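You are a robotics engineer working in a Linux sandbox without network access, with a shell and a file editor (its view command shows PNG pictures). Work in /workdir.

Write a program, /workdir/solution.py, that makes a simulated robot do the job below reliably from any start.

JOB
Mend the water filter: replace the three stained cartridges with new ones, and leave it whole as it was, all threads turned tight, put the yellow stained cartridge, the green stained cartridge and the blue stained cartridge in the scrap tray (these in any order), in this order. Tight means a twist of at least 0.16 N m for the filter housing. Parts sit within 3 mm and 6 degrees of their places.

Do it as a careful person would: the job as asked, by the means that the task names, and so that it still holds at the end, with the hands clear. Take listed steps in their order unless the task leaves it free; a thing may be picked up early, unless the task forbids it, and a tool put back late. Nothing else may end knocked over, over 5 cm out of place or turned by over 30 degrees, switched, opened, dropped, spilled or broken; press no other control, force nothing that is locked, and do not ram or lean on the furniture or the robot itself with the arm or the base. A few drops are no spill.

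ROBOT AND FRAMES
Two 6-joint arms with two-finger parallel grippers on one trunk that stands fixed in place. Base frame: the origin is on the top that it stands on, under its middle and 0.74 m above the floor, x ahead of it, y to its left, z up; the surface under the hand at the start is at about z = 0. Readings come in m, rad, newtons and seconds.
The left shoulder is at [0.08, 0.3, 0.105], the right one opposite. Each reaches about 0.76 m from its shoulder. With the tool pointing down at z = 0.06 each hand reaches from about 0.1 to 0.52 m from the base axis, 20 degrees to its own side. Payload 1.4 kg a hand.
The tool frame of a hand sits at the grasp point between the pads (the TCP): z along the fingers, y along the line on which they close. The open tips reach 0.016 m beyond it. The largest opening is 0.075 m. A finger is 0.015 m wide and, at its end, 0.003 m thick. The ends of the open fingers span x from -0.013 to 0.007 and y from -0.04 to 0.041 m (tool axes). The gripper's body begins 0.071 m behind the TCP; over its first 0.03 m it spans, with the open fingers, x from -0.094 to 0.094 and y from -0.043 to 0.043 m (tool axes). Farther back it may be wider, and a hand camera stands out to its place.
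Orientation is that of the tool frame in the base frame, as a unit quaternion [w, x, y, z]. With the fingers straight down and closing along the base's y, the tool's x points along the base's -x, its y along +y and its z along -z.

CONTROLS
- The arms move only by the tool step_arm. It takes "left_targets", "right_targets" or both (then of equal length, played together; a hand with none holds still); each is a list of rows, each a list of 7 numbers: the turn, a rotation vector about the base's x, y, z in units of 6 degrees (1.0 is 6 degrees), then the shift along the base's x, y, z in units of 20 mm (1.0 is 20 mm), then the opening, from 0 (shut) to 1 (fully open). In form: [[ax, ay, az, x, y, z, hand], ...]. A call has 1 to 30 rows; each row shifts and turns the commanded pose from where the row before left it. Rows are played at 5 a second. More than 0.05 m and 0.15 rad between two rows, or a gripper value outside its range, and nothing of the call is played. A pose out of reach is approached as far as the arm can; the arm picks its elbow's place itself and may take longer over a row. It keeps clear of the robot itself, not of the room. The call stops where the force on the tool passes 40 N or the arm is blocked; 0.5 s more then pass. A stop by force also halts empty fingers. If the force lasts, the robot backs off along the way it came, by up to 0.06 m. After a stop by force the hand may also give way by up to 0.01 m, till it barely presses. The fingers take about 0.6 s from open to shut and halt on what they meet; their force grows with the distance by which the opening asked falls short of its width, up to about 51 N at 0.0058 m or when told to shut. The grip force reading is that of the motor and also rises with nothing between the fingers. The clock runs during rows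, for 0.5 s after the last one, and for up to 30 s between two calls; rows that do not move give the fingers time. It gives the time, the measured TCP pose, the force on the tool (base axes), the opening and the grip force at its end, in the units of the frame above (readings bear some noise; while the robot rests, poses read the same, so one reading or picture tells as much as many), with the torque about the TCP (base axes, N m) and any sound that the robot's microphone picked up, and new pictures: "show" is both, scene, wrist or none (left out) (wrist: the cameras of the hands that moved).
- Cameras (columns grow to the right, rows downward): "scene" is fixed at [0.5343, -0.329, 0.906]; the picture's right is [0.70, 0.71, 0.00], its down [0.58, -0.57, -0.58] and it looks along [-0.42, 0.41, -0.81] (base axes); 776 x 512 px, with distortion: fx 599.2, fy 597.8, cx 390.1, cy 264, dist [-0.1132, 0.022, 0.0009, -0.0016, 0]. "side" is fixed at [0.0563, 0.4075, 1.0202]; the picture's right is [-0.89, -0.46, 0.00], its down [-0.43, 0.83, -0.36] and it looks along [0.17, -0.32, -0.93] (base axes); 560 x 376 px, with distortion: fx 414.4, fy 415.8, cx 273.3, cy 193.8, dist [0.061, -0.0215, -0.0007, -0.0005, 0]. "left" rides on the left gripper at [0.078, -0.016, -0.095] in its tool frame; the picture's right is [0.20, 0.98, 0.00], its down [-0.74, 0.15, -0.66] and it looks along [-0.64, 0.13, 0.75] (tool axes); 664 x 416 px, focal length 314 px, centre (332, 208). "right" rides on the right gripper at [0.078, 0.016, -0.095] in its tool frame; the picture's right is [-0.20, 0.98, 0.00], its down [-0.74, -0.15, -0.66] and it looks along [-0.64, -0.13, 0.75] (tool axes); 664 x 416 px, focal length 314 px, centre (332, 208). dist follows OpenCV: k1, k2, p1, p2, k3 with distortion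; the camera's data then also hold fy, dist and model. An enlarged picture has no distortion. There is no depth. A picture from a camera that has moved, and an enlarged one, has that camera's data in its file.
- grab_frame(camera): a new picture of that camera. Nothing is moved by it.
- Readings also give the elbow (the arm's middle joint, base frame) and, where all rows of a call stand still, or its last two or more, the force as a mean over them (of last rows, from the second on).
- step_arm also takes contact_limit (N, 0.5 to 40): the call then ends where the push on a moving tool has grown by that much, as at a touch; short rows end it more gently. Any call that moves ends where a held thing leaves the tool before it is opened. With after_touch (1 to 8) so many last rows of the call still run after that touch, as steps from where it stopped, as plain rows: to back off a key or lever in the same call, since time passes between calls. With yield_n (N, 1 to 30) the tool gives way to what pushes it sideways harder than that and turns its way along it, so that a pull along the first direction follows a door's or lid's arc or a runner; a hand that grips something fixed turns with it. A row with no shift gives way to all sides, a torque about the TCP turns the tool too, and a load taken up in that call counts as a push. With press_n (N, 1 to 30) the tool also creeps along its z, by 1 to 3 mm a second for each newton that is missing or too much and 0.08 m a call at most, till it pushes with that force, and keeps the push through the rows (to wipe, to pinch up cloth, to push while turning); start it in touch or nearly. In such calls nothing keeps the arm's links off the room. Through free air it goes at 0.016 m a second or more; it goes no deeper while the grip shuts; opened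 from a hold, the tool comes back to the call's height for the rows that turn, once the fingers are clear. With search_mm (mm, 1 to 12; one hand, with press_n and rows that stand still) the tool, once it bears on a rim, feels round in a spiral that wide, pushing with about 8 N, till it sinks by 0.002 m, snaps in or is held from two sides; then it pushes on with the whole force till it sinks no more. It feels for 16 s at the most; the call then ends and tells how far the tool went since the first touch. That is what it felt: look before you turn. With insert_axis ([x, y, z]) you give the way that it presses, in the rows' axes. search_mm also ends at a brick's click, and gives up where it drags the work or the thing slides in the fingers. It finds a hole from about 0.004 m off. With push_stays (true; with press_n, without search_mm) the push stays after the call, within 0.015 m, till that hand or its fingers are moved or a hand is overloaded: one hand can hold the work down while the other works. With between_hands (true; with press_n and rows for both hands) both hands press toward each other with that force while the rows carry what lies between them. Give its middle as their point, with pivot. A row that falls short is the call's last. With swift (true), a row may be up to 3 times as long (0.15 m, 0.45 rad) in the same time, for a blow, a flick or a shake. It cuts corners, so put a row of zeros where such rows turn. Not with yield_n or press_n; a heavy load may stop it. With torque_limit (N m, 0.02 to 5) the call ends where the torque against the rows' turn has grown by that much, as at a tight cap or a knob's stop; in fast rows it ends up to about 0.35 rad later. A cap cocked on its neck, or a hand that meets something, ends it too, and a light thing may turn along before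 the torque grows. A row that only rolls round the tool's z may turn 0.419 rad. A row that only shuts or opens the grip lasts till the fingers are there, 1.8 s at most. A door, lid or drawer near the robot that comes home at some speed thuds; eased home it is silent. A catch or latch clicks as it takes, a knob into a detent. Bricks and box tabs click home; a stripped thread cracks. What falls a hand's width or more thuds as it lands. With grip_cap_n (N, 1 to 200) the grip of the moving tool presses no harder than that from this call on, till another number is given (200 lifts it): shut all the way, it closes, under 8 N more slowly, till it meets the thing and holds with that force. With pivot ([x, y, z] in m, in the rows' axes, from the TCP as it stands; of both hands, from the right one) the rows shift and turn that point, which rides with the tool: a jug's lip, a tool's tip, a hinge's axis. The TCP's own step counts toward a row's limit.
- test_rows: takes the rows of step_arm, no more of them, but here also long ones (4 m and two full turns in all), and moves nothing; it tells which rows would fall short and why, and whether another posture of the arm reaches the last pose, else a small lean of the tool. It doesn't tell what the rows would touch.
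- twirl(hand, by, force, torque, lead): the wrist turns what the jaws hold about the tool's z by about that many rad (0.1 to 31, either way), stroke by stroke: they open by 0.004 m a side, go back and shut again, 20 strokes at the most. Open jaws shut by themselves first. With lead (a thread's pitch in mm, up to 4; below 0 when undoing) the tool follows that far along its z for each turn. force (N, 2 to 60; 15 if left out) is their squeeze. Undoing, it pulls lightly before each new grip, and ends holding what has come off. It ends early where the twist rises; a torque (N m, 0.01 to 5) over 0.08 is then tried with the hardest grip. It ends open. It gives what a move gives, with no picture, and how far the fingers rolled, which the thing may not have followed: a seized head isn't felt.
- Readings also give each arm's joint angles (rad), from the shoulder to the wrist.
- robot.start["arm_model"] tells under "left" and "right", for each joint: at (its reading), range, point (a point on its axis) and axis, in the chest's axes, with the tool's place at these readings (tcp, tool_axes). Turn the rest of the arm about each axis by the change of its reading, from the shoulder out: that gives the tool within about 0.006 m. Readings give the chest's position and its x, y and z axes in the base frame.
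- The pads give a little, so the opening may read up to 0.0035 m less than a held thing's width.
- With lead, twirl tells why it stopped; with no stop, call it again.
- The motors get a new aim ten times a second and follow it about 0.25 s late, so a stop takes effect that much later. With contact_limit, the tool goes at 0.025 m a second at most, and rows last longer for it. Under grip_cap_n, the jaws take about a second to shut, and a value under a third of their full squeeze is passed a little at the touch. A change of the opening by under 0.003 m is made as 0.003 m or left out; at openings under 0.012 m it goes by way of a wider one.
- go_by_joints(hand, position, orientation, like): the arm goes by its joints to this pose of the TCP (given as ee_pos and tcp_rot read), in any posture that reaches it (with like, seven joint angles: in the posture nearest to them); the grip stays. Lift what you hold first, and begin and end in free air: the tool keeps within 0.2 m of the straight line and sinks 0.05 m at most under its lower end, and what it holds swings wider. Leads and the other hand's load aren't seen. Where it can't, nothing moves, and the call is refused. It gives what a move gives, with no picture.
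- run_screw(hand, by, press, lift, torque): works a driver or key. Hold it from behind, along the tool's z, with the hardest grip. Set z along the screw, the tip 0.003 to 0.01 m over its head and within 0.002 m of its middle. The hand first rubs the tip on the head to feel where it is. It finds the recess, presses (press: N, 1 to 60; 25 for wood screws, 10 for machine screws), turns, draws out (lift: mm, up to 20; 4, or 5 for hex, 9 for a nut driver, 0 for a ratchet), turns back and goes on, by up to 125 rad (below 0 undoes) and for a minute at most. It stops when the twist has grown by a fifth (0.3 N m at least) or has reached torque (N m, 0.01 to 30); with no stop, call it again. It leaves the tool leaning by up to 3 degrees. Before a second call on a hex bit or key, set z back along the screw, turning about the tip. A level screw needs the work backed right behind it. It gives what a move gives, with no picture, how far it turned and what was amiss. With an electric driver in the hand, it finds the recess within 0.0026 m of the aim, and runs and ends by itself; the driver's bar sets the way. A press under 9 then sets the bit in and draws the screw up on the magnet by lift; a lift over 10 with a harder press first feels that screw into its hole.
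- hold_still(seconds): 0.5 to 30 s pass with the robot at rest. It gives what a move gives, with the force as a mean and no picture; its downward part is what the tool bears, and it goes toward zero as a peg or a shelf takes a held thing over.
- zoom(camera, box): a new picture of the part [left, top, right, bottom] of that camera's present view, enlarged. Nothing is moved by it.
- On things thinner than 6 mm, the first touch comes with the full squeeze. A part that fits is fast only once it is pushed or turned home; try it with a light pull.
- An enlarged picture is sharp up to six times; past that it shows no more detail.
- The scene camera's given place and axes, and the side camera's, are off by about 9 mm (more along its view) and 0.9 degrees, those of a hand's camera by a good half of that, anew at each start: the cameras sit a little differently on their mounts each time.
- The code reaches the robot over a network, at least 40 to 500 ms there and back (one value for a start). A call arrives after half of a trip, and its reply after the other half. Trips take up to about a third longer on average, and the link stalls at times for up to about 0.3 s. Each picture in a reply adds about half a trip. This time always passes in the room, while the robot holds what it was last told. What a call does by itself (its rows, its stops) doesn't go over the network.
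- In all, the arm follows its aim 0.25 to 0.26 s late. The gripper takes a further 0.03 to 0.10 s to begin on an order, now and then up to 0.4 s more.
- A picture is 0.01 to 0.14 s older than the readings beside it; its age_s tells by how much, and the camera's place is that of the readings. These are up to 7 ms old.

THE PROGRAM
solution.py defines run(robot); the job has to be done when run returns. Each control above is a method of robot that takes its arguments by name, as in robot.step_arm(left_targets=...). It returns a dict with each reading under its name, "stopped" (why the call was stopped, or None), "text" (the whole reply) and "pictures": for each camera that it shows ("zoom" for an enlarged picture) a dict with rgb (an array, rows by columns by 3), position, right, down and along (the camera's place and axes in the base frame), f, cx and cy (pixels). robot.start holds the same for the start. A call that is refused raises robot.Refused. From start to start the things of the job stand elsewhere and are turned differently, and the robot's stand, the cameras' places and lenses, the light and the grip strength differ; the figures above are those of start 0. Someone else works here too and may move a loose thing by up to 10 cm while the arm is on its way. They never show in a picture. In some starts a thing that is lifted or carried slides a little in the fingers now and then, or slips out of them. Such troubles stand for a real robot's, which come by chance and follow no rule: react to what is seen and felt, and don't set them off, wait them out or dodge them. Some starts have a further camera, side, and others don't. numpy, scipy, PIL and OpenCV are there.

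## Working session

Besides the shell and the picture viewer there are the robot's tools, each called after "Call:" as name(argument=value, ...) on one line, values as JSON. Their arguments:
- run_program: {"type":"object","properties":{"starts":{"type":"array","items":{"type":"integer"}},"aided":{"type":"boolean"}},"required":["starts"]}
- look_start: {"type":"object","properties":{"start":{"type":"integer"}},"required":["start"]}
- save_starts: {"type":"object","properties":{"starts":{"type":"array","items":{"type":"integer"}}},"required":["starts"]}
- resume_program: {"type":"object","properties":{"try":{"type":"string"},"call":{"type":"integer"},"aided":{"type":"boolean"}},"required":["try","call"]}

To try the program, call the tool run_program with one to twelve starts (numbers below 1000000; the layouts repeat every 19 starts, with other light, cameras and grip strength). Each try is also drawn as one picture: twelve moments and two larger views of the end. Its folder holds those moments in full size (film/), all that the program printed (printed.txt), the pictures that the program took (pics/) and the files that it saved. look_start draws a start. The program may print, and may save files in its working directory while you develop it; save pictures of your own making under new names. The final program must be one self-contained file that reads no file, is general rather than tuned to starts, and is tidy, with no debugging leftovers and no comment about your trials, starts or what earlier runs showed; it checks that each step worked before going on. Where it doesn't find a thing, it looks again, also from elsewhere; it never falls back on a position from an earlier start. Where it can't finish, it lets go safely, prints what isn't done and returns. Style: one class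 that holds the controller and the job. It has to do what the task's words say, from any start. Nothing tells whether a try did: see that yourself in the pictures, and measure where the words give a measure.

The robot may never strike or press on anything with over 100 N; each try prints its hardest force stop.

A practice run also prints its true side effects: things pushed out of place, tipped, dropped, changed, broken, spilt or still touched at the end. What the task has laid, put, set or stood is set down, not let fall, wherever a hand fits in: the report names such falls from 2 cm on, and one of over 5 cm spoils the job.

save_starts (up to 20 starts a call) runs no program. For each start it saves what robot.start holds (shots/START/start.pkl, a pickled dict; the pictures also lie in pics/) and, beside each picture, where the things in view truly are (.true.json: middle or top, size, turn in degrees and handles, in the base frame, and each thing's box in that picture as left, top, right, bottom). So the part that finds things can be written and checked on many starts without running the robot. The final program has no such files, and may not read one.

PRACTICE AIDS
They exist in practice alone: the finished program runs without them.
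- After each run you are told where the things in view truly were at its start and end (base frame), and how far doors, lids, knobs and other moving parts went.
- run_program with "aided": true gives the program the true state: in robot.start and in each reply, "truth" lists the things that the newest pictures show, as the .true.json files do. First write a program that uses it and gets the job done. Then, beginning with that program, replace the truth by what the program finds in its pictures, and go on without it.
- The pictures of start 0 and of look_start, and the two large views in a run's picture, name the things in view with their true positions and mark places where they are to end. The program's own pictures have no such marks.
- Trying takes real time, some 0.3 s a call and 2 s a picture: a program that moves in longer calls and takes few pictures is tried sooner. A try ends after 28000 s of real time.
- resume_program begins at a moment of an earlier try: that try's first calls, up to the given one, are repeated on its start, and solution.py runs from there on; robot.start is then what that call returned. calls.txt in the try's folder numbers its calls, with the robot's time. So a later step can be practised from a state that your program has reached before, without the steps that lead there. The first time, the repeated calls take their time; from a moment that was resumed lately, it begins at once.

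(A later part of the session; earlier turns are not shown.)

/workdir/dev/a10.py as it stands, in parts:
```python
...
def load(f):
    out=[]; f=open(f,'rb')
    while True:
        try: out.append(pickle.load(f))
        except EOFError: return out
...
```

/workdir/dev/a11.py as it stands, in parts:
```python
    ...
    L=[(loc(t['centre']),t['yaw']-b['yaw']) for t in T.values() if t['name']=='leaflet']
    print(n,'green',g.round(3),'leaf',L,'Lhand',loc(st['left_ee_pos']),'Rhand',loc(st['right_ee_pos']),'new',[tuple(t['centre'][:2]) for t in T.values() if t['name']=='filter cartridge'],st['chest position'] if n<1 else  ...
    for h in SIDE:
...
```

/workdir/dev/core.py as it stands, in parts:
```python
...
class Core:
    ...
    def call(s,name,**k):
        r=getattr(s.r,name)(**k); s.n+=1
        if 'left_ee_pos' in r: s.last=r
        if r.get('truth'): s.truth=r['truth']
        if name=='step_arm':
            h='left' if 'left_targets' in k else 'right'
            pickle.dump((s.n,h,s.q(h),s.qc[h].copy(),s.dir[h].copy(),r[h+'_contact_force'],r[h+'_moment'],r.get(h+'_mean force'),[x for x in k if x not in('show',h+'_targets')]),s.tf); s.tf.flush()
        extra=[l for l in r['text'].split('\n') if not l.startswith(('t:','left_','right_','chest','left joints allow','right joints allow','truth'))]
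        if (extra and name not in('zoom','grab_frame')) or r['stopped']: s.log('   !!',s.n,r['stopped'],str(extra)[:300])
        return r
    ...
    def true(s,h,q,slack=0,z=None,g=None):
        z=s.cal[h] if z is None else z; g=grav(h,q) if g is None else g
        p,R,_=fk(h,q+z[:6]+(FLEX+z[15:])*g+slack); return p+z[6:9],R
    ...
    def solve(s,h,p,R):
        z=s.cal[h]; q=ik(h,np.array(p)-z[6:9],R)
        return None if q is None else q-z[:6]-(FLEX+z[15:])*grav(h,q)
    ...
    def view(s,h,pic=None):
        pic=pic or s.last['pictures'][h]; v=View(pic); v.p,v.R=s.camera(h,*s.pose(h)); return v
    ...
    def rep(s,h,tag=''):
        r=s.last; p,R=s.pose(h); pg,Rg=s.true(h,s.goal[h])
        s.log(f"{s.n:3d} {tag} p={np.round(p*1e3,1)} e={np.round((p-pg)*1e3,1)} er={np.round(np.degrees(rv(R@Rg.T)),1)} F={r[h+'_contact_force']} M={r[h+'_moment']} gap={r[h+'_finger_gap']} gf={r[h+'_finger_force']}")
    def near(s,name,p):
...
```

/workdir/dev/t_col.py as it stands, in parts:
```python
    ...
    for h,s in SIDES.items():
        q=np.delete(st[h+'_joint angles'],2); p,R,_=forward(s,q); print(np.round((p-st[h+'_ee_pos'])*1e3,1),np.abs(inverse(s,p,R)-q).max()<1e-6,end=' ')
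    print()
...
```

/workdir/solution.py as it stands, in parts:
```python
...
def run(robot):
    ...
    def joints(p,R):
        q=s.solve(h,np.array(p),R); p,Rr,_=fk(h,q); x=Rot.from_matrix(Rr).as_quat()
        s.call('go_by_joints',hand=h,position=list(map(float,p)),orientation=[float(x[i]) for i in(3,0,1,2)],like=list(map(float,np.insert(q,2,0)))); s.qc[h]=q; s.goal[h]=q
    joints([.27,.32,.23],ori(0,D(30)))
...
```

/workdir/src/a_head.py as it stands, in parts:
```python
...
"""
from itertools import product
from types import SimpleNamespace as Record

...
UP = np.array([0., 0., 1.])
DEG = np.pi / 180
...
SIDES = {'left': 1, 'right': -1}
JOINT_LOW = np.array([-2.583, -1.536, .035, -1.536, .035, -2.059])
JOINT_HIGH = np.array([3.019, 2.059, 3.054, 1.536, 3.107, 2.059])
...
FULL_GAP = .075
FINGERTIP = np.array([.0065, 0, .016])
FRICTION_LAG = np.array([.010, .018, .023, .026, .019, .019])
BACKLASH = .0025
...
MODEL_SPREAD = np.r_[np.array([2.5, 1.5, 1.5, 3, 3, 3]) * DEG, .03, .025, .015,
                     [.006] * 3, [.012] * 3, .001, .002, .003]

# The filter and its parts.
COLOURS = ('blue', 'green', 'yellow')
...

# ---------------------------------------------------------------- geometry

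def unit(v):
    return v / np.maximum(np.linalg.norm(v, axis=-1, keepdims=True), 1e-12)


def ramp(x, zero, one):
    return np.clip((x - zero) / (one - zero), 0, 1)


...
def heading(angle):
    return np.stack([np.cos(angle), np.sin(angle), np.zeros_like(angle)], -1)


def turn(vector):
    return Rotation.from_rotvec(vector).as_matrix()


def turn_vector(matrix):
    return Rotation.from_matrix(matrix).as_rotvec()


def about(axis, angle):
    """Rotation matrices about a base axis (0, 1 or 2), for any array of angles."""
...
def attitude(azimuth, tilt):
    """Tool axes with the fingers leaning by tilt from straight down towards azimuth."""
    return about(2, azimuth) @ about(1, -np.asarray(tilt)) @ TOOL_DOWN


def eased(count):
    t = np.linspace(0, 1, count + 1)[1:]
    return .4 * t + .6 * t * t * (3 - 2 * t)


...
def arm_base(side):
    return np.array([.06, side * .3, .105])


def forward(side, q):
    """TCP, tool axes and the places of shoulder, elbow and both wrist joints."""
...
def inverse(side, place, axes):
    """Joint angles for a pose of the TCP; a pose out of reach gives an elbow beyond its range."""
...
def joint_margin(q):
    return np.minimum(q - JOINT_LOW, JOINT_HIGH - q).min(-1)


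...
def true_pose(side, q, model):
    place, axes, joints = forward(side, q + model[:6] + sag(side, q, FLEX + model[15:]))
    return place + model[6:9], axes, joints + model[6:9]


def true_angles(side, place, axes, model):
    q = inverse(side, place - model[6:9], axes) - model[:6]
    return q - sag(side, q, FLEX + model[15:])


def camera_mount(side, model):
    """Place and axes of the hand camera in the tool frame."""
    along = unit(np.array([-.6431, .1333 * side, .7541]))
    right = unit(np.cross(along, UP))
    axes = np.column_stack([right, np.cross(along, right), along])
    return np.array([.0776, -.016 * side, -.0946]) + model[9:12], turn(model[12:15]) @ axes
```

View /workdir/dev/v.png

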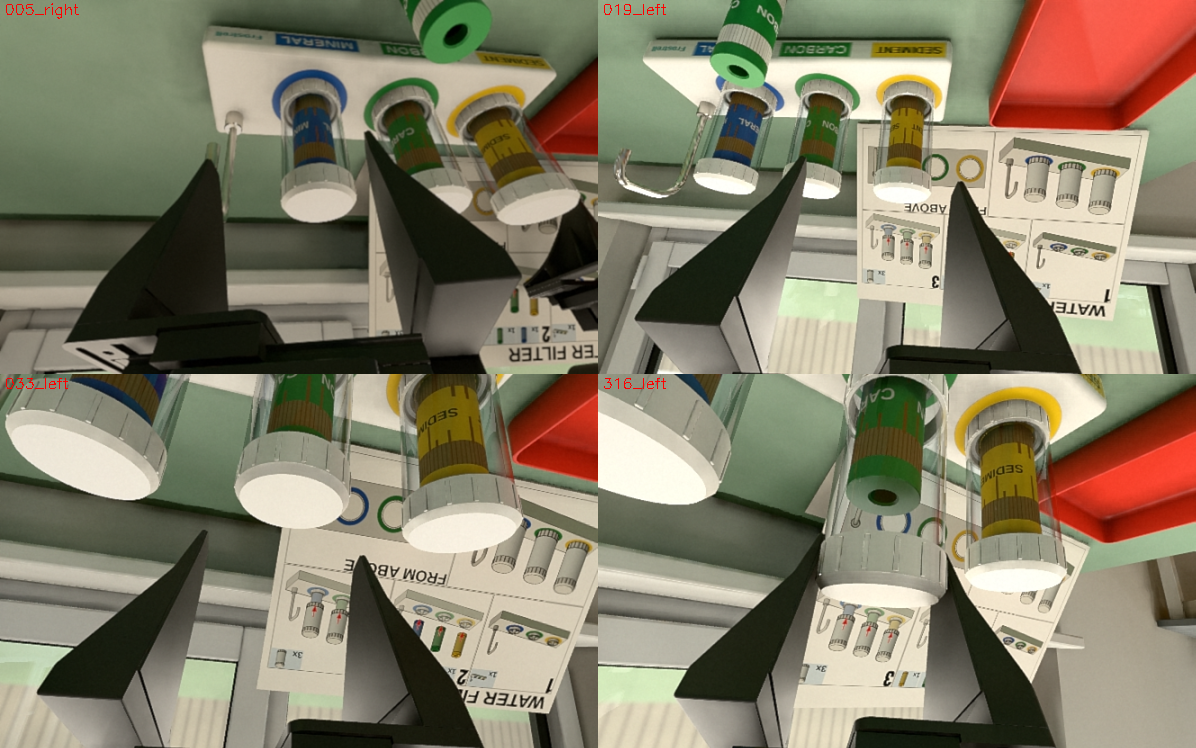

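```bash
cd /workdir; cp src/b_vision.py dev/b_vision_old.py
python - <<'E'
import re
s=open('src/a_head.py').read()
s=s.replace("from itertools import product\n","from functools import partial\nfrom itertools import product\n")
s=s.replace("JOINT_LOW = np.array([-2.583, -1.536, .035,","JOINT_LOW = np.array([-2.583, -1.536, .42,")
a=s.index("# The filter and its parts."); b=s.index("# ---------------------------------------------------------------- geometry")
s=s[:a]+'''SPINS = np.arange(24) * 15 * DEG
TILTS = np.array([25, 30, 20, 35, 15, 40, 8, 45, 0, 52]) * DEG
REST_TURNS = np.array([65, 20, 105]) * DEG
TABLE_MIDDLE, TABLE_HALF = np.array([.25, 0, 0]), (.35, .55)

# How far a camera's given pose may be off: angle and distance.
FIXED_DOUBT, CORRECTED_DOUBT, CALIBRATED_DOUBT = (DEG, .012), (.3 * DEG, .003), (.15 * DEG, .0008)
# How far things may lie from where they are expected: three turns and three shifts.
STILL = np.zeros(6)
ON_TABLE = np.array([.003, .003, .05, .015, .015, .0003])
ON_STATION = np.array([.06, .06, .001, .003, .003, .006])
IN_FINGERS = np.array([.02, .07, .02, .005, .001, .005])
ANYHOW = np.array([.15, .15, .15, .01, .01, .006])

# The filter and its parts.
COLOURS = ('blue', 'green', 'yellow')
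STATION_PITCH = .095
DECK = .034
NECK_HEIGHT = .012
SPIGOT_HEIGHT = .02
THREAD_PITCH = .003
THREAD_TURN = 760 * DEG
THREAD_RISE = THREAD_PITCH * THREAD_TURN / (2 * np.pi)
TIGHT_TWIST = .42
CARTRIDGE_RADIUS, CARTRIDGE_LENGTH = .018, .095
HOUSING_RADIUS, HOUSING_LENGTH = .029, .118
SQUEEZE = .0044
TRAY_HALF, TRAY_RIM, TRAY_FLOOR = np.array([.1, .08]), .04, .004
# Hue, its half width, and the least saturation.
HUES = {'yellow': (48, 9, .45), 'green': (135, 28, .38), 'blue': (212, 20, .42),
        'red': (3, 12, .55), 'brown': (34, 10, .3)}


'''+s[b:]
s=s.replace('''def eased(count):''','''def frame(axis):
    """Axes whose z is the given one and whose y is level."""
    return about(2, np.arctan2(axis[1], axis[0])) @ about(1, np.arccos(np.clip(axis[2], -1, 1)))


def grid(centre, half, step):
    x, y = (np.arange(-(h // step), h // step + 1) * step for h in np.broadcast_to(half, 2))
    return centre + np.stack(np.meshgrid(x, y, [0.], indexing='ij'), -1).reshape(-1, 3)


def eased(count):''')
open('src/a_head.py','w').write(s)
E
cat > src/b_vision.py <<'E'


# ---------------------------------------------------------------- shapes

def cartridge_bands(colour, pleats):
    """Bands are (radius, low, high, colour), measured along the axis from the foot."""
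    cuts = (0, .011, .027, .068, .084, CARTRIDGE_LENGTH)
    return [(CARTRIDGE_RADIUS, cuts[i], cuts[i + 1], (colour, pleats)[i % 2]) for i in range(5)]


HOUSING_BANDS = [(HOUSING_RADIUS, 0, .016, 'white'), (HOUSING_RADIUS, .0977, .115, 'white'),
                 (.0263, .115, HOUSING_LENGTH, 'white')]


def part(bands, foot, axis=UP):
    return Record(bands=bands, foot=np.array(foot, float), axis=np.array(axis, float))


def ring(colour, foot):
    return part([(.0373, 0, 0, colour)], foot)


def middle(item):
    return item.foot + item.axis * item.bands[-1][2] / 2


def carried(item, place, axes):
    """A part given in the axes of a frame, in the axes that the frame is given in."""
    return part(item.bands, place + axes @ item.foot, axes @ item.axis)


def seen_from(item, place, axes):
    return carried(item, -place @ axes, axes.T)


def finger_parts(gap):
    bands = [(.006, 0, .015, 'dark'), (.012, .015, .04, 'dark'), (.022, .04, .1, 'dark')]
    return [part(bands, [0, s * (gap / 2 + .003), .016], unit(np.array([-.1, s * .15, -1])))
            for s in (-1, 1)]


def circle(item, eye, radius, heights, angles):
    """Points round a part; the angles count from the side that faces the eye."""
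    offset = eye - item.foot
    near = unit(offset - (offset @ item.axis) * item.axis)
    radial = np.outer(np.cos(angles), near) + np.outer(np.sin(angles), np.cross(item.axis, near))
    return (item.foot + radius * radial[:, None] + np.outer(heights, item.axis)).reshape(-1, 3)


def hidden(points, eye, parts):
    """Which points lie behind a band of one of the parts."""
    bands = np.array([(*item.foot, *item.axis, *band[:3]) for item in parts
                      for band in item.bands if band[2] > band[1]]).reshape(-1, 9)
    foot, axis, (radius, low, high) = bands[:, :3], bands[:, 3:6], bands[:, 6:].T
    sight = eye - points
    height, rise = points @ axis.T - (foot * axis).sum(1), sight @ axis.T + 1e-9
    a = (sight * sight).sum(-1)[..., None] - rise ** 2 + 1e-12
    b = (points * sight).sum(-1)[..., None] - sight @ foot.T - height * rise
    c = (points * points).sum(-1)[..., None] - 2 * points @ foot.T + (foot * foot).sum(1)
    square = b * b - a * (c - height ** 2 - (radius - .0006) ** 2)
    root = np.sqrt(np.maximum(square, 0))
    ends = (low + .0003 - height) / rise, (high - .0003 - height) / rise
    enter = np.maximum(np.maximum((-b - root) / a, np.minimum(*ends)), 0)
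    leave = np.minimum(np.minimum((-b + root) / a, np.maximum(*ends)), 1)
    return ((square > 0) & (enter < leave)).any(-1)


def outlines(eye, item):
    """The edges of a part as (points, tangents, outward directions, colour inside, outside)."""
    axis, found = item.axis, []
    level = (eye - item.foot) @ axis
    distance = np.linalg.norm(eye - item.foot - level * axis)

    def arc(radius, height, first, last, outward, inside, outside):
        angles = np.linspace(first, last, int((last - first) * radius / .0035) + 2)
        points = circle(item, eye, radius, [height], angles)
        radial = (points - item.foot - height * axis) / radius
        found.append((points, np.cross(axis, radial),
                      radial if outward is None else 0 * radial + outward, inside, outside))

    for i, (radius, low, high, colour) in enumerate(item.bands):
        if high == low:
            arc(radius, low, 0, 6.2, None, colour, 'white')
            continue
        limb = np.arccos(min(radius / max(distance, 1e-3), .9))
        for angle in (-limb, limb) if high - low > .008 else ():
            heights = np.linspace(low + .002, high - .002, int((high - low) / .003))
            points = circle(item, eye, radius, heights, [angle])
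            found.append((points, 0 * points + axis,
                          unit(points - item.foot - np.outer(heights, axis)), colour, None))
        for height, sign in ((low, -1), (high, 1)):
            beyond = item.bands[i + sign] if 0 <= i + sign < len(item.bands) else None
            if beyond and height in beyond[1:3]:
                if colour in COLOURS:
                    arc(radius, height, .25 - limb, limb - .25, sign * axis, colour, beyond[3])
            elif (level - height) * sign < 0:
                arc(radius, height, .25 - limb, limb - .25, sign * axis, colour, None)
            else:
                arc(radius, height, limb + .15, 2 * np.pi - limb - .15, None, colour, None)
    return found


def probes(eye, item):
    """Groups of (points, colour, wanted, apparent width): where a colour shows, or must not."""
    around = partial(circle, item, eye)
    steep = unit(eye - middle(item)) @ item.axis
    radius, _, length, colour = item.bands[-1]
    if not length:
        angles = np.linspace(-2.4, 2.4, 13)
        return [(around(radius - .004, [0], angles), colour, True, .008),
                (around(radius + .006, [0], angles), 'white', True, .008)]
    groups, beside = [], []
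    for size, low, high, shade in item.bands:
        if high - low > .008:
            heights = np.linspace(low, high, 8)[[1, 6]] if high - low > .03 else [(low + high) / 2]
            groups.append((around(size, heights, np.linspace(-.9, .9, 5)), shade, True,
                           (high - low) * np.sqrt(1 - steep ** 2)))
            if shade == colour:
                beside.append(around(size + .007, heights, [-1.5, 1.5]))
    end = [length if steep > 0 else 0]
    face = abs(unit(eye - item.foot - end[0] * item.axis) @ item.axis)
    if colour != 'white':
        groups.append((around(.002, end, np.arange(3) * 2.1), 'dark', True, .01 * face))
    if colour != 'white' or steep > 0:
        groups.append((around(.72 * radius, end, np.arange(7) * .9), colour, True, radius * face))
    if colour == 'white':
        beside.append(around(radius, [.04, .06, .08], [-1.1, 1.1]))
    if colour != 'white' or middle(item)[2] < HOUSING_LENGTH / 2 + TRAY_FLOOR:
        beyond = around(radius + .009, end, np.linspace(1.8, 4.5, 6))
        groups += [(np.vstack(beside), colour, False, .01), (beyond, colour, False, .01 * face)]
    return groups


def tray_probes(eye, centre, angle):
    axes, along = about(2, angle), np.linspace(-.85, .85, 7)[:, None]
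    groups = []
    for i, sign in product((0, 1), (-1, 1)):
        outward, beside = sign * axes[:, i], along * TRAY_HALF[1 - i] * axes[:, 1 - i]
        edge = centre + TRAY_HALF[i] * outward + beside
        wall_shows = (eye - edge[3]) @ outward > 0
        groups += [(edge - .007 * outward + TRAY_RIM * UP, 'red', True, .01),
                   (edge + .007 * outward + (0 if wall_shows else TRAY_RIM) * UP, 'red', False, .01)]
    return groups + [(grid(centre + TRAY_RIM * UP, .05, .025), 'red', True, .01)] * 2


# ---------------------------------------------------------------- pictures

def likeness(rgb, colour):
    """From 0 to 1: how well each pixel fits the colour."""
    hsv = cv2.cvtColor(np.float32(rgb).reshape(-1, 1, 3) / 255, cv2.COLOR_RGB2HSV)
    hue, saturation, value = np.moveaxis(hsv.reshape(rgb.shape), -1, 0)
    if colour == 'white':
        return ramp(saturation, .28, .16) * ramp(value, .22, .4)
    if colour == 'dark':
        return ramp(value, .5, .3)
    centre, half, least = HUES[colour]
    return (ramp(np.abs((hue - centre + 180) % 360 - 180), half + 6, half)
            * ramp(saturation, least - .06, least + .06) * ramp(value, .08, .16))


def make_view(picture, doubt):
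    u, _, v = np.linalg.svd(np.column_stack([picture[k] for k in ('right', 'down', 'along')]))
    return Record(rgb=np.float32(picture['rgb']), eye=np.array(picture['position'], float),
                  axes=u @ v, focal=np.array([picture['f'], picture.get('fy', picture['f'])]),
                  centre=np.array([picture['cx'], picture['cy']]) - .5, doubt=doubt,
                  lens=np.array(picture.get('dist', np.zeros(5)), float), maps={}, blinds=[])


def project(view, points):
    local = (points - view.eye) @ view.axes
    x, y = np.moveaxis(np.clip(local[..., :2] / np.maximum(local[..., 2:], 1e-6), -9, 9), -1, 0)
    if view.lens.any():
        k1, k2, p1, p2, k3 = view.lens
        r2 = np.minimum(x * x + y * y, 1)
        radial = 1 + r2 * (k1 + r2 * (k2 + r2 * k3))
        x, y = (x * radial + 2 * p1 * x * y + p2 * (r2 + 2 * x * x),
                y * radial + p1 * (r2 + 2 * y * y) + 2 * p2 * x * y)
    return np.stack([x, y], -1) * view.focal + view.centre


def inside(view, pixels, border=1):
    return ((pixels > border) & (pixels < np.array(view.rgb.shape[1::-1]) - 1 - border)).all(-1)


def sample(image, pixels):
    flat = np.float32(pixels).reshape(1, -1, 2)
    values = [cv2.remap(image, flat[:, i:i + 30000], None, cv2.INTER_LINEAR,
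                        borderMode=cv2.BORDER_REPLICATE)[0] for i in range(0, flat.shape[1], 30000)]
    return np.concatenate(values).reshape(pixels.shape[:-1] + image.shape[2:])


def shows(view, colour, points):
    """How well the colour shows at the points; 0 outside the picture."""
    if colour not in view.maps:
        view.maps[colour] = np.float32(likeness(view.rgb, colour))
    pixels = project(view, points)
    return sample(view.maps[colour], pixels) * inside(view, pixels)


def visible(view, groups, blinds):
    """The probes that nothing hides, each group with its weight in place of its width."""
    points = np.vstack([group[0] for group in groups])
    free = np.split(~hidden(points, view.eye, [*blinds, *view.blinds]),
                    np.cumsum([len(group[0]) for group in groups])[:-1])
    scale = view.focal[0] / np.linalg.norm(view.eye - points.mean(0))
    return [(points[mask], colour, wanted, ramp(width * scale, 1, 5))
            for (points, colour, wanted, width), mask in zip(groups, free) if mask.sum() > 1]


def part_probes(view, parts, others=()):
    groups = [group for item in parts for group in probes(view.eye, item)]
    return visible(view, groups, [*parts, *others])


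def agreement(view, groups, place=lambda points: points):
    """From 0 to 1, for each way of placing the probes: how well they fit the picture."""
    logs, weights, wanted_weights = 0, 1e-6, 0
    for points, colour, wanted, weight in groups:
        points = place(points)
        seen = inside(view, project(view, points)).mean(-1)
        share = shows(view, colour, points).mean(-1) / np.maximum(seen, 1e-6)
        weight = weight * np.minimum(2 * seen, 1)
        logs = logs + weight * np.log(.08 + .92 * np.clip(share if wanted else 1 - share, 0, 1))
        weights, wanted_weights = weights + weight, wanted_weights + wanted * weight
    return np.exp(logs / weights) * ramp(wanted_weights, .5, 1.8)


def match(view, groups_at, places):
    """Agreement at each of the places, with the probes that groups_at makes for a place nearby."""
    scores, cells = np.zeros(len(places)), np.round(places / .08)
    for cell in np.unique(cells, axis=0):
        members = (cells == cell).all(1)
        centre = places[members].mean(0)
        shifts = (places[members] - centre)[:, None]
        scores[members] = agreement(view, groups_at(centre), lambda points: points + shifts)
    return scores


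def sightings(view, bands, centres, axes, others, count):
    """The best few (score, part) for a thing with its middle at any centre, along any axis."""
    colour, half, found = bands[0][3], bands[-1][2] / 2, []
    for axis in axes:
        ends = [centres + sign * (half - .006) * axis for sign in (-1, 1)]
        feet = centres[np.maximum(*(shows(view, colour, end) for end in ends)) > .3] - half * axis
        scores = match(view, lambda foot: part_probes(view, [part(bands, foot, axis)], others), feet)
        found += [(scores[i], part(bands, feet[i], axis)) for i in np.argsort(-scores)[:200]]
    best = []
    for score, item in sorted(found, key=lambda pair: -pair[0]):
        if len(best) < count and all(np.linalg.norm(middle(item) - middle(other)) > .04
                                     for _, other in best):
            best.append((score, item))
    return best


def sight_filter(view):
    """The best (score, foot of the middle station, heading of the row) in a picture."""
    step = .004
    feet = grid(TABLE_MIDDLE + DECK * UP, TABLE_HALF, step)
    shape = tuple(len(np.unique(feet[:, k])) for k in (0, 1))
    maps = []
    for colour in COLOURS:
        def groups_at(foot):
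            return part_probes(view, [ring(colour, foot), part(HOUSING_BANDS, foot)])

        rim = feet[:, None] + .033 * heading(SPINS[::2])
        likely = shows(view, colour, rim).sum(1) > 1
        scores = np.zeros(len(feet), np.float32)
        scores[likely] = match(view, groups_at, feet[likely])
        maps.append(np.log(.15 + cv2.dilate(scores.reshape(shape), np.ones((2, 2)))))
    best = (0, None, None)
    for angle in np.arange(0, 360, 2) * DEG:
        shift = np.round(STATION_PITCH / step * heading(angle)[:2]).astype(int)
        total = sum(np.roll(scores, shift * (1 - k), (0, 1)) for k, scores in enumerate(maps))
        if np.exp(total.max() / 3) - .15 > best[0]:
            best = (np.exp(total.max() / 3) - .15, feet[total.argmax()], angle)
    return best


def sight_tray(view, centre, half, others):
    """The best (score, centre, heading) of the tray in a picture."""
    best = (0, centre, 0.)
    for step, turns in ((.012, SPINS[:12]), (.003, np.arange(-9, 10, 3) * DEG)):
        centres, first = grid(best[1], half, step), best[2]
        centres, half = centres[shows(view, 'red', centres + TRAY_RIM * UP) > .3], .014
        for angle in first + turns if len(centres) else ():
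            scores = match(view, lambda at: visible(view, tray_probes(view.eye, at, angle), others),
                           centres)
            if scores.max() > best[0]:
                best = (scores.max(), centres[scores.argmax()], angle)
    return best


def bare(view, places, radius):
    """Which places on the table show nothing but its colour for the radius around them."""
    offsets = np.vstack([share * radius * heading(SPINS[::3]) for share in (.2, .6, 1)])
    pixels = project(view, places[:, None] + offsets)
    colours = sample(cv2.GaussianBlur(view.rgb, (0, 0), 1), pixels) + 1
    level = colours.sum(-1)
    tint, within = colours / level[..., None], inside(view, pixels)
    if within.sum() < 100:
        return np.zeros(len(places), bool)
    same = np.abs(tint - np.median(tint[within], 0)).max(-1) < .035
    return (within & same & (np.abs(np.log(level / np.median(level[within]))) < .6)).mean(1) > .9


def moved(points, pivot, motion):
    """Points after a turn about the pivot and a shift; motion may be a list of motions."""
    spin = np.swapaxes(turn(motion[..., :3]), -1, -2)
    return (points - pivot) @ spin + (pivot + motion[..., 3:])[..., None, :]


def unmoved(points, pivot, motion):
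    return (points - pivot - motion[3:]) @ turn(motion[:3]) + pivot


def moved_part(item, pivot, motion):
    foot, tip = moved(np.array([item.foot, item.foot + item.axis]), pivot, motion)
    return part(item.bands, foot, tip - foot)


def coarse_motion(view, groups, pivot, prior):
    """A wide random search for the motion of the probes that best explains the colours."""
    random, weight = np.random.default_rng(0), np.linalg.inv(prior)
    mean, spread = np.zeros(6), prior
    for count in [3000] + [300] * 7:
        motions = random.multivariate_normal(mean, spread, count)
        scores = (agreement(view, groups, lambda points: moved(points, pivot, motions))
                  * np.exp(-.01 * (motions @ weight * motions).sum(1)))
        best = motions[np.argsort(-scores)[:25]]
        mean, spread = best.mean(0), 1.4 * np.cov(best.T) + 1e-4 * prior
    return mean


def find_edges(view, parts, others, reach):
    """Seek each outline point within reach pixels: points, their pixels, normals, number sought."""
    steps = np.arange(-reach - 4, reach + 4.1, .5)
    count = len(steps) - 16
    found, sought = [(np.zeros((0, 3)), np.zeros((0, 2)), np.zeros((0, 2)))], 0
    for points, tangents, outward, colour, beyond in (
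            edge for item in parts for edge in outlines(view.eye, item)):
        free = (inside(view, project(view, points), 3)
                & ~hidden(points, view.eye, [*parts, *others, *view.blinds]))
        if not free.any():
            continue
        points, pixels = points[free], project(view, points[free])
        along = unit(project(view, points + 1e-4 * tangents[free]) - pixels)
        normal = along[:, ::-1] * [-1, 1]
        normal *= np.sign(((project(view, points + 1e-4 * outward[free]) - pixels)
                           * normal).sum(1, keepdims=True))
        lines = pixels[:, None] + steps[:, None] * normal[:, None]
        profile = sum(sample(view.rgb, lines + k * along[:, None]) for k in (-1, 0, 1)) / 3
        inner, outer = ((profile[:, k:k + count] + profile[:, k + 2:k + 2 + count]) / 2
                        for k in (3, 11))
        fits = likeness(inner, colour) * (likeness(outer, beyond) if beyond else 1)
        if colour != 'white':
            fits = fits * (1 - likeness(outer, colour))
        slope = np.linalg.norm(profile[:, 6:6 + count] - profile[:, 10:10 + count], axis=-1)
        score = (fits * np.minimum(slope, 40 + .25 * slope)
                 * np.exp(-.5 * (steps[8:-8] / (.9 * reach)) ** 2))
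        rows, best = np.arange(len(points)), score.argmax(1)
        first, change = inner[rows, best][:, None], (outer - inner)[rows, best][:, None]
        window = profile[rows[:, None], best[:, None] + np.arange(4, 13)] - first
        crossed = np.clip((window * change).sum(-1) / ((change * change).sum(-1) + 1e-6), 0, 1)
        offset = steps[best + 8] + .5 * (.5 - crossed).sum(1)
        good = (score[rows, best] > 10) & (fits[rows, best] > .4) & (best > 0) & (best < count - 1)
        found.append((points[good], (pixels + offset[:, None] * normal)[good], normal[good]))
        sought += len(points)
    return (*map(np.vstack, zip(*found)), sought)


def camera_spread(lever, doubt):
    """Covariance of the motion that a point at lever from a doubtful camera seems to make."""
    modes = np.diag(np.repeat(doubt, 3))
    modes[3:, :3] = np.cross(modes[:3, :3], lever).T
    return modes @ modes.T


def fit(view, parts, freedom, others=(), wide=False, axes=np.eye(3)):
    """Lay the outlines of the parts on the edges of the picture.

    The motion found is shared between the parts, by their freedom along the axes, and the camera,
    by its doubt. The result holds the parts and the view, both corrected.
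    """
    pivot = np.mean([middle(item) for item in parts], 0)
    modes = np.kron(np.eye(2), axes) * freedom
    prior = modes @ modes.T + camera_spread(pivot - view.eye, view.doubt)
    weight = np.linalg.inv(prior)
    motion = coarse_motion(view, part_probes(view, parts, others), pivot, prior) if wide else STILL
    for reach in (10, 6, 4, 2.5, 2):
        placed = [moved_part(item, pivot, motion) for item in parts]
        points, pixels, normals, sought = find_edges(view, placed, others, reach)
        points = unmoved(points, pivot, motion)
        for _ in range(5):
            trials = motion + np.vstack([STILL, 1e-5 * np.eye(6)])
            misses = ((project(view, moved(points, pivot, trials)) - pixels) * normals).sum(-1)
            slopes = (misses[1:] - misses[0]) / 1e-5
            weighted = slopes / (1 + (misses[0] / (.25 * reach)) ** 2) / 1.5 ** 2
            certainty = weighted @ slopes.T
            motion = motion - np.linalg.solve(certainty + weight,
                                              weighted @ misses[0] + weight @ motion)
    own = modes @ modes.T @ weight @ motion
    corrected = Record(**vars(view))
    corrected.eye = moved(unmoved(view.eye, pivot, motion), pivot, own)[0]
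    corrected.axes = turn(own[:3]) @ turn(motion[:3]).T @ view.axes
    placed = [moved_part(item, pivot, own) for item in parts]
    edges = int((np.abs(misses[0]) < 1).sum())
    return Record(parts=placed, view=corrected, pivot=pivot, certainty=certainty, edges=edges,
                  share=edges / max(sought, 1),
                  score=float(agreement(corrected, part_probes(corrected, placed, others))))


def fingertips(brightest):
    """Pixels of both fingertips, from the brightest value that each pixel has shown."""
    grey = cv2.GaussianBlur(np.float32(brightest), (0, 0), .7)
    dark = np.percentile(grey[200:330, 150:520], 10)
    light = np.percentile(grey[90:220, 180:480], 70)
    mask = cv2.morphologyEx(np.uint8(grey < (dark + light) / 2), cv2.MORPH_OPEN, np.ones((3, 3)))
    tips = []
    for left, right in ((170, 332), (332, 500)):
        count, labels, stats, _ = cv2.connectedComponentsWithStats(mask[100:260, left:right])
        rooted = [i for i in range(1, count) if stats[i, 1] + stats[i, 3] == 160 and stats[i, 1]]
        if not rooted:
            return None
        rows, columns = np.nonzero(labels == max(rooted, key=lambda i: stats[i, 4]))
        x, y = columns[rows <= rows.min() + 1].mean() + left, rows.min() + 100.
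        column = cv2.getRectSubPix(grey, (1, 11), (float(x), float(y)))[:, 0]
        low, span = column[-3:].mean(), max(column[:3].mean() - column[-3:].mean(), 1)
        tips.append((x, y - 5.5 + np.clip((column - low) / span, 0, 1).sum()))
    return np.array(tips)
E
cat > dev/t_det.py <<'E'
import sys,pickle,json,glob,time
exec(open('/workdir/src/a_head.py').read()+open('/workdir/src/b_vision.py').read())
np.set_printoptions(precision=3,suppress=True,linewidth=200)
def truth(n):
    T={}
    for f in glob.glob(f'/workdir/shots/{n}/pics/*.true.json'):
        d=json.load(open(f)); d=d if isinstance(d,list) else d['things']
        for t in d:
            if 'centre' in t: T[(t['name'],tuple(t['centre']))]=t
    return list(T.values())
if __name__=='__main__':
  for n in range(19):
    st=pickle.load(open(f'/workdir/shots/{n}/start.pkl','rb')); T=truth(n)
    new=np.array([t['centre'] for t in T if t['name']=='filter cartridge']); H=np.array(sorted([t['centre'] for t in T if t['name']=='filter housing'],key=lambda c:c[1]))
    tray=[t['centre'] for t in T if t['name']=='scrap tray'][0]
    for cam in('scene','side'):
        if cam not in st['pictures']: continue
        v=make_view(st['pictures'][cam],FIXED_DOUBT); t0=time.time()
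        sc,foot,ang=sight_filter(v); e=foot-H[1]
        line=f'{n:2d} {cam:5s} F {sc:.2f} {np.linalg.norm(e[:2])*1e3:3.0f} {ang/DEG:3.0f}'
        for c in COLOURS:
            S=sightings(v,cartridge_bands(c,'white'),grid(TABLE_MIDDLE+UP*.0475,TABLE_HALF,.004),[UP],[],2)+[(0,part([],[9,9,9]))]*2
            d=np.linalg.norm(new[:,:2]-S[0][1].foot[:2],axis=1).min()
            line+=f' | {c[0]} {S[0][0]:.2f}/{S[1][0]:.2f} {min(d*1e3,999):3.0f}'
        sc,c,a=sight_tray(v,TABLE_MIDDLE,TABLE_HALF,[])
        print(line,f'| T {sc:.2f} {np.linalg.norm((c-tray)[:2])*1e3:3.0f} {a/DEG:3.0f} {time.time()-t0:.1f}s')
E
cd dev; python t_det.py
```

```text
 0 scene F 0.90  11  90 | b 0.94/0.52  14 | g 0.46/0.39 237 | y 0.74/0.55  16 | T 0.85  21   0 3.7s
 0 side  F 0.40   9  88 | b 0.73/0.41   9 | g 0.84/0.42  10 | y 0.58/0.36   6 | T 0.89   8   0 1.6s
 1 scene F 0.84  16  88 | b 0.80/0.39  16 | g 0.60/0.37  17 | y 0.70/0.51  19 | T 0.85  20   3 2.4s
 1 side  F 0.64  31  62 | b 0.66/0.55  46 | g 0.78/0.62  36 | y 0.55/0.47 174 | T 0.99  20   0 5.2s
 2 scene F 0.35 346  72 | b 0.85/0.41  54 | g 0.90/0.49  68 | y 0.64/0.46  56 | T 0.84  87   0 2.3s
 2 side  F 0.71  32  90 | b 0.75/0.49  64 | g 0.99/0.58  36 | y 0.85/0.59  53 | T 1.00  21   0 3.3s
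 3 scene F 0.94  25  88 | b 0.97/0.59  20 | g 0.47/0.39 144 | y 0.95/0.63  15 | T 1.00  24  -3 3.2s
 3 side  F 0.92   9  90 | b 0.94/0.40   8 | g 0.88/0.41   8 | y 0.97/0.42   7 | T 0.95   7   3 2.6s
 4 scene F 0.38  52  84 | b 0.94/0.55  52 | g 0.86/0.44  48 | y 0.64/0.59  45 | T 0.98  55   3 3.7s
 4 side  F 0.84  14  88 | b 0.98/0.61  11 | g 0.88/0.79  88 | y 0.94/0.60  13 | T 0.97  13   0 4.3s
 5 scene F 0.95  20  90 | b 0.87/0.56  13 | g 0.93/0.54  18 | y 0.94/0.72  17 | T 0.94  16   0 3.1s
 5 side  F 0.87  12  90 | b 0.76/0.41   7 | g 0.81/0.36  10 | y 0.66/0.55  11 | T 0.92   5   0 2.7s
 6 scene F 0.89  21  90 | b 0.98/0.62  17 | g 1.00/0.65  15 | y 0.99/0.66  16 | T 1.00  17   0 3.3s
 6 side  F 0.66  86  90 | b 0.63/0.50  24 | g 0.35/0.33 222 | y 0.94/0.63  21 | T 1.00  16   0 2.9s
 7 scene F 0.69  17  62 | b 0.93/0.50   9 | g 1.00/0.60   9 | y 0.80/0.62   6 | T 0.74  17  -3 2.8s
 7 side  F 0.74  19  88 | b 0.80/0.42  14 | g 0.80/0.43  11 | y 0.60/0.55  17 | T 0.61  22  75 1.5s
 8 scene F 0.97  11  90 | b 0.75/0.60  14 | g 0.78/0.58  13 | y 0.66/0.57  11 | T 1.00  18   0 3.1s
 8 side  F 0.89  16  90 | b 0.79/0.39  14 | g 0.76/0.39  13 | y 0.76/0.51  15 | T 0.99  15   0 1.5s
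 9 scene F 0.78  69  90 | b 0.62/0.48 133 | g 0.86/0.72  50 | y 0.78/0.72 311 | T 0.95 110  -3 2.6s
 9 side  F 0.88   8  90 | b 0.90/0.42   4 | g 0.84/0.42   7 | y 1.00/0.50   5 | T 0.85   6  -6 1.2s
10 scene F 0.86  13  90 | b 0.99/0.54  12 | g 0.98/0.63  14 | y 0.96/0.53  16 | T 0.76  23 168 1.5s
10 side  F 0.92   2  88 | b 0.79/0.52   4 | g 0.80/0.54   6 | y 0.66/0.56   9 | T 1.00   6   0 1.6s
11 scene F 0.88  23  90 | b 0.95/0.49  18 | g 0.95/0.55  23 | y 0.80/0.52  18 | T 0.85  30   3 1.5s
11 side  F 0.91  16  90 | b 0.96/0.53  14 | g 0.84/0.53  14 | y 0.66/0.60  12 | T 0.78  17   3 1.5s
12 scene F 0.98   9  88 | b 0.99/0.56  11 | g 1.00/0.59  10 | y 0.87/0.64  11 | T 1.00  19   0 2.0s
12 side  F 0.76   7  88 | b 0.91/0.55  12 | g 0.89/0.63  13 | y 0.66/0.60  13 | T 1.00  15   0 1.8s
13 scene F 0.85   5  90 | b 0.97/0.61   5 | g 0.52/0.48 122 | y 0.99/0.72   4 | T 1.00  13   0 2.2s
13 side  F 0.41   4  90 | b 0.97/0.39   2 | g 0.68/0.30   2 | y 0.67/0.38   3 | T 0.97   8  -3 1.2s
14 scene F 0.92  11  46 | b 0.80/0.46   9 | g 0.78/0.42  10 | y 0.80/0.58   9 | T 0.91  18 135 1.4s
14 side  F 0.89   2  44 | b 0.75/0.42   6 | g 0.80/0.44   4 | y 0.69/0.52   6 | T 0.83  10 135 1.8s
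15 scene F 0.95  17  90 | b 0.99/0.62  11 | g 0.98/0.63   7 | y 0.84/0.63  11 | T 1.00  22   0 2.0s
15 side  F 0.68  46 126 | b 0.91/0.59   5 | g 0.94/0.64   3 | y 0.62/0.58   3 | T 0.86   4   0 2.5s
16 scene F 0.91  19  88 | b 0.96/0.57  21 | g 0.96/0.63  26 | y 0.64/0.54 245 | T 1.00  24   0 1.8s
16 side  F 0.78  23  90 | b 0.89/0.58  28 | g 0.96/0.63  29 | y 0.76/0.47  26 | T 0.93  27   0 1.5s
17 scene F 0.86   4  90 | b 0.92/0.51   5 | g 0.48/0.37 170 | y 0.91/0.58   7 | T 0.82  20  -3 1.9s
17 side  F 0.75  31  90 | b 0.64/0.48  52 | g 0.41/0.35 162 | y 0.94/0.76  27 | T 1.00  21   0 2.6s
18 scene F 0.96   7  90 | b 0.99/0.59   9 | g 0.82/0.51   5 | y 0.89/0.60  11 | T 0.96  11   0 1.8s
18 side  F 0.89   5  90 | b 0.88/0.42   2 | g 0.83/0.37   5 | y 0.65/0.53   4 | T 0.63  10   0 1.2s
```

```bash
cd /workdir; cat > src/c_room.py <<'E'


# ---------------------------------------------------------------- room to move

def solid(centre, half, radius=0., axes=np.eye(3)):
    """A box whose edges along z are rounded by radius; with no width of its own, a cylinder."""
    return np.r_[axes.T.ravel(), centre @ axes, half, radius]


def column(foot, radius, height, axis=UP):
    return solid(foot + axis * height / 2, [0, 0, height / 2], radius, frame(axis))


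def distance(points, solids):
    """From each point to the nearest of the solids; below zero inside one."""
    def corner(a, b):
        return np.hypot(np.maximum(a, 0), np.maximum(b, 0)) + np.minimum(np.maximum(a, b), 0)

    solids = np.float32(solids)
    local = np.float32(points).reshape(-1, 3) @ solids[:, :9].reshape(-1, 3).T
    x, y, z = (np.abs(local.reshape(-1, len(solids), 3) - solids[:, 9:12]) - solids[:, 12:15]).T
    return corner(corner(x, y) - solids[:, 15:], z).min(0).reshape(points.shape[:-1])


def hand_balls(side, gap):
    """Balls (x, y, z, radius) in the tool frame that cover fingers, gripper and camera."""
    finger = ((-.003, .003, .009, .008), (-.004, .004, -.012, .011), (-.008, .007, -.035, .016),
              (-.008, .008, -.06, .022))
    return np.array([(x, s * (gap / 2 + y), z, r) for x, y, z, r in finger for s in (-1, 1)]
                    + [(.076, -side * .016, -.1, .025), (.04, 0, -.11, .02),
                       (-.025, 0, -.11, .043), (-.065, 0, -.11, .04), (-.044, 0, -.166, .045)])


def load_balls(item):
    radius, length = item.bands[0][0], item.bands[-1][2]
    rims = circle(item, item.foot + frame(item.axis)[:, 0], radius - .004, [.004, length - .004],
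                  SPINS[::3])
    core = item.foot + np.outer(np.linspace(radius, length - radius, 4), item.axis)
    return np.vstack([np.c_[rims, np.full(len(rims), .004)], np.c_[core, np.full(4, radius)]])


def marks(parts):
    """Points all over the parts, to judge how much of them a camera would see."""
    return np.vstack([circle(item, item.foot + frame(item.axis)[:, 0], item.bands[0][0],
                             np.linspace(0, item.bands[-1][2], 3), SPINS[::6]) for item in parts])


def grasp_of(thing, tilt):
    """Where the thing lies in the tool frame when the fingers hold it with that tilt."""
    axis = UP @ attitude(0., tilt)
    return part(thing.bands, -axis * thing.grip_height, axis)


def make_thing(name, colour, bands, grip_depth):
    return Record(name=name, colour=colour, bands=bands, foot=None, axis=UP, site=None,
                  seated=False, radius=bands[0][0], length=bands[-1][2],
                  grip_height=bands[-1][2] - grip_depth)


def upright(item):
    return item.axis[2] > .8
E
cat > src/d_class.py <<'E'


class FilterMender:
    """The controller and the job. A RuntimeError is a setback, after which the job is resumed."""

    def __init__(self, robot):
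        self.robot, self.reading = robot, robot.start
        self.random = np.random.default_rng(0)
        self.arms = [Record(name=name, side=side, model=np.zeros(18), sights=[], tips=None,
                            lag=np.outer([-1, 1], FRICTION_LAG), gap=FULL_GAP, load=None,
                            grasp=None, rest=None) for name, side in SIDES.items()]
        for arm in self.arms:
            arm.first = arm.command = self.motors(arm)
        self.cameras = {name: Record(turn=np.eye(3), shift=np.zeros(3), doubt=FIXED_DOUBT)
                        for name in ('scene', 'side') if name in robot.start['pictures']}
        self.centre = self.row = self.tray = None
        self.housings, self.stained, self.new = ({
            colour: make_thing(name.format(colour), colour, bands(colour), depth)
            for colour in COLOURS} for name, bands, depth in (
                ('the housing of the {} station', lambda colour: HOUSING_BANDS, .013),
                ('the {} stained cartridge', partial(cartridge_bands, pleats='brown'), .022),
                ('the new {} cartridge', partial(cartridge_bands, pleats='white'), .022)))
        self.things = [*self.housings.values(), *self.stained.values(), *self.new.values()]
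        for housing in self.housings.values():
            housing.free, housing.tight = False, True

    # ------------------------------------------------------------ readings and controls

    def call(self, control, **arguments):
        try:
            reply = getattr(self.robot, control)(**arguments)
        except self.robot.Refused as refusal:
            raise RuntimeError(f'{control} was refused: {refusal}') from refusal
        if 'left_joint angles' in reply:
            self.reading = reply
        return reply

    def read(self, arm, name):
        return np.array(self.reading[f'{arm.name}_{name}'], float)

    def motors(self, arm):
        return np.delete(self.read(arm, 'joint angles'), 2)

    def angles(self, arm):
        """The angles of the links, which trail their motors by the backlash."""
        q = self.motors(arm)
        return q + BACKLASH * np.clip((q - arm.command) / .008, -1, 1)

    def pose(self, arm):
        return true_pose(arm.side, self.angles(arm), arm.model)[:2]

    def send(self, arm, commands, **options):
        """Play commanded joint angles as rows; tells whether they all ran."""
        commands = np.vstack([arm.command, *commands])
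        places, axes, _ = forward(arm.side, commands)
        rows, opening = [], arm.gap / FULL_GAP
        for i in range(1, len(commands)):
            spin, shift = turn_vector(axes[i] @ axes[i - 1].T), places[i] - places[i - 1]
            count = int(max(np.linalg.norm(spin) / .145, np.linalg.norm(shift) / .048)) + 1
            rows += [[*(np.r_[spin / (6 * DEG), shift / .02] / count).tolist(), opening]] * count
        rows += [[0.] * 6 + [opening]] * (1 if rows else 2)
        arm.command, arm.rest = commands[-1], None
        for first in range(0, len(rows), 30):
            reply = self.call('step_arm', **{f'{arm.name}_targets': rows[first:first + 30]},
                              **options)
            if reply['stopped']:
                self.realign(arm)
                if options:
                    return False
                raise RuntimeError(f"the {arm.name} arm was {reply['stopped']}")
        return True

    def realign(self, arm):
        """Set the commanded pose to the measured one, so that it is known again."""
        arm.command = self.motors(arm)
        self.call('go_by_joints', hand=arm.name, position=self.read(arm, 'ee_pos').tolist(),
                  orientation=self.read(arm, 'tcp_rot').tolist(),
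                  like=self.read(arm, 'joint angles').tolist())

    def drive(self, arm, path, learn=.5, **options):
        """Follow joint angles, each command leading by the lag that friction gives its joint."""
        start = anchor = self.angles(arm)
        lead, way, commands = arm.command - anchor, np.zeros(6), []
        for q in path:
            going = (way * (q - anchor) > 0) | (np.abs(q - anchor) > .003)
            start = np.where(going & (way * (q - anchor) < 0), anchor, start)
            way, anchor = np.where(going, np.sign(q - anchor), way), np.where(going, q, anchor)
            lead = np.where(going, np.where(way > 0, arm.lag[1], arm.lag[0]), lead)
            commands.append(np.clip(anchor + lead, JOINT_LOW + .005, JOINT_HIGH - .005))
        done = self.send(arm, commands, **options)
        for joint in np.flatnonzero(np.abs(anchor - start) > .006) if done else ():
            lag = np.clip((arm.command - self.angles(arm))[joint] * way[joint], -.01, .05)
            known = arm.lag[int(way[joint] > 0)]
            known[joint] += learn * (lag * way[joint] - known[joint])
        return done

    def straight(self, arm, start, end, step=.015, swing=.08):
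        """Joint angles along the straight way between two poses."""
        spin, shift = turn_vector(end[1] @ start[1].T), end[0] - start[0]
        t = eased(int(max(np.linalg.norm(shift) / step, np.linalg.norm(spin) / swing)) + 1)[:, None]
        path = true_angles(arm.side, start[0] + t * shift, turn(t * spin) @ start[1], arm.model)
        if joint_margin(path).min() < 0:
            raise RuntimeError(f'the {arm.name} arm cannot reach along its way')
        return path

    def line(self, arm, place, axes, step=.015, swing=.08, **options):
        return self.drive(arm, self.straight(arm, self.pose(arm), (place, axes), step, swing),
                          **options)

    def approach(self, arm, place, axes, tolerance):
        """Come down to a pose by a run-up, repeated until the lags it learns put the tool there."""
        goal = true_angles(arm.side, place, axes, arm.model)
        back = true_angles(arm.side, place + .015 * UP, axes, arm.model) - goal
        back[[0, 4, 5]] = 1e-6
        start = goal + np.sign(back) * np.maximum(np.abs(back), [.008, .012, .012, .012, .012, .012])
        point = arm.grasp.foot if arm.load else np.zeros(3)
        for _ in range(4):
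            lead_in = self.straight(arm, self.pose(arm), true_pose(arm.side, start, arm.model))
            self.drive(arm, [*lead_in, start, *start + np.outer(eased(4), goal - start)], learn=.9)
            now, turned = self.pose(arm)
            miss = now - place + (turned - axes) @ point
            if np.linalg.norm(miss * [1, 1, .5]) < tolerance:
                break

    def set_fingers(self, arm, gap):
        arm.gap = gap
        self.send(arm, [])

    def holds(self, arm, thing):
        return (abs(self.read(arm, 'finger_gap') - 2 * thing.radius + .001) < .003
                and self.read(arm, 'finger_force') > 6)

    def grip(self, arm, thing):
        self.set_fingers(arm, 2 * thing.radius - SQUEEZE)
        if not self.holds(arm, thing):
            self.set_fingers(arm, arm.gap)
        if not self.holds(arm, thing):
            raise RuntimeError(f'the fingers did not get hold of {thing.name}')

    # ------------------------------------------------------------ what stands where

    def station(self, colour):
        return self.centre + (COLOURS.index(colour) - 1) * STATION_PITCH * heading(self.row)

    def placed(self, *but):
        return [thing for thing in self.things if thing.site not in (None, 'hand')
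                and not any(thing is other for other in but)]

    def filter_parts(self):
        return ([ring(colour, self.station(colour)) for colour in COLOURS]
                + [housing for housing in self.housings.values() if housing.tight])

    def blinds(self, *but):
        """Everything that may hide something else from a camera."""
        necks = [part([(.025, 0, NECK_HEIGHT, 'white')], self.station(c)) for c in COLOURS]
        return self.placed(*but) + necks

    def robot_base(self):
        return np.mean([arm.model[6:9] for arm in self.arms], 0) * [1, 1, 0]

    def solids(self, *but):
        """Everything that stands on the table; the leaflet leans behind the filter."""
        base = self.robot_base()
        found = [column(base, .05, .12), column(base, .025, 1)]
        found += [column(base + arm_base(arm.side) * [1, 1, 0], .05, .16) for arm in self.arms]
        found += [column(t.foot, t.radius, t.length, t.axis) for t in self.placed(*but)]
        if self.centre is not None:
            axes, origin = about(2, self.row), self.centre * [1, 1, 0]
            found += [solid(origin + axes @ centre, half, radius, axes @ about(0, lean))
                      for centre, half, radius, lean in FILTER_SOLIDS]
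        if self.tray:
            axes = about(2, self.tray.angle)
            for i, sign in product((0, 1), (-1, 1)):
                centre = self.tray.centre + sign * TRAY_HALF[i] * axes[:, i] + TRAY_RIM / 2 * UP
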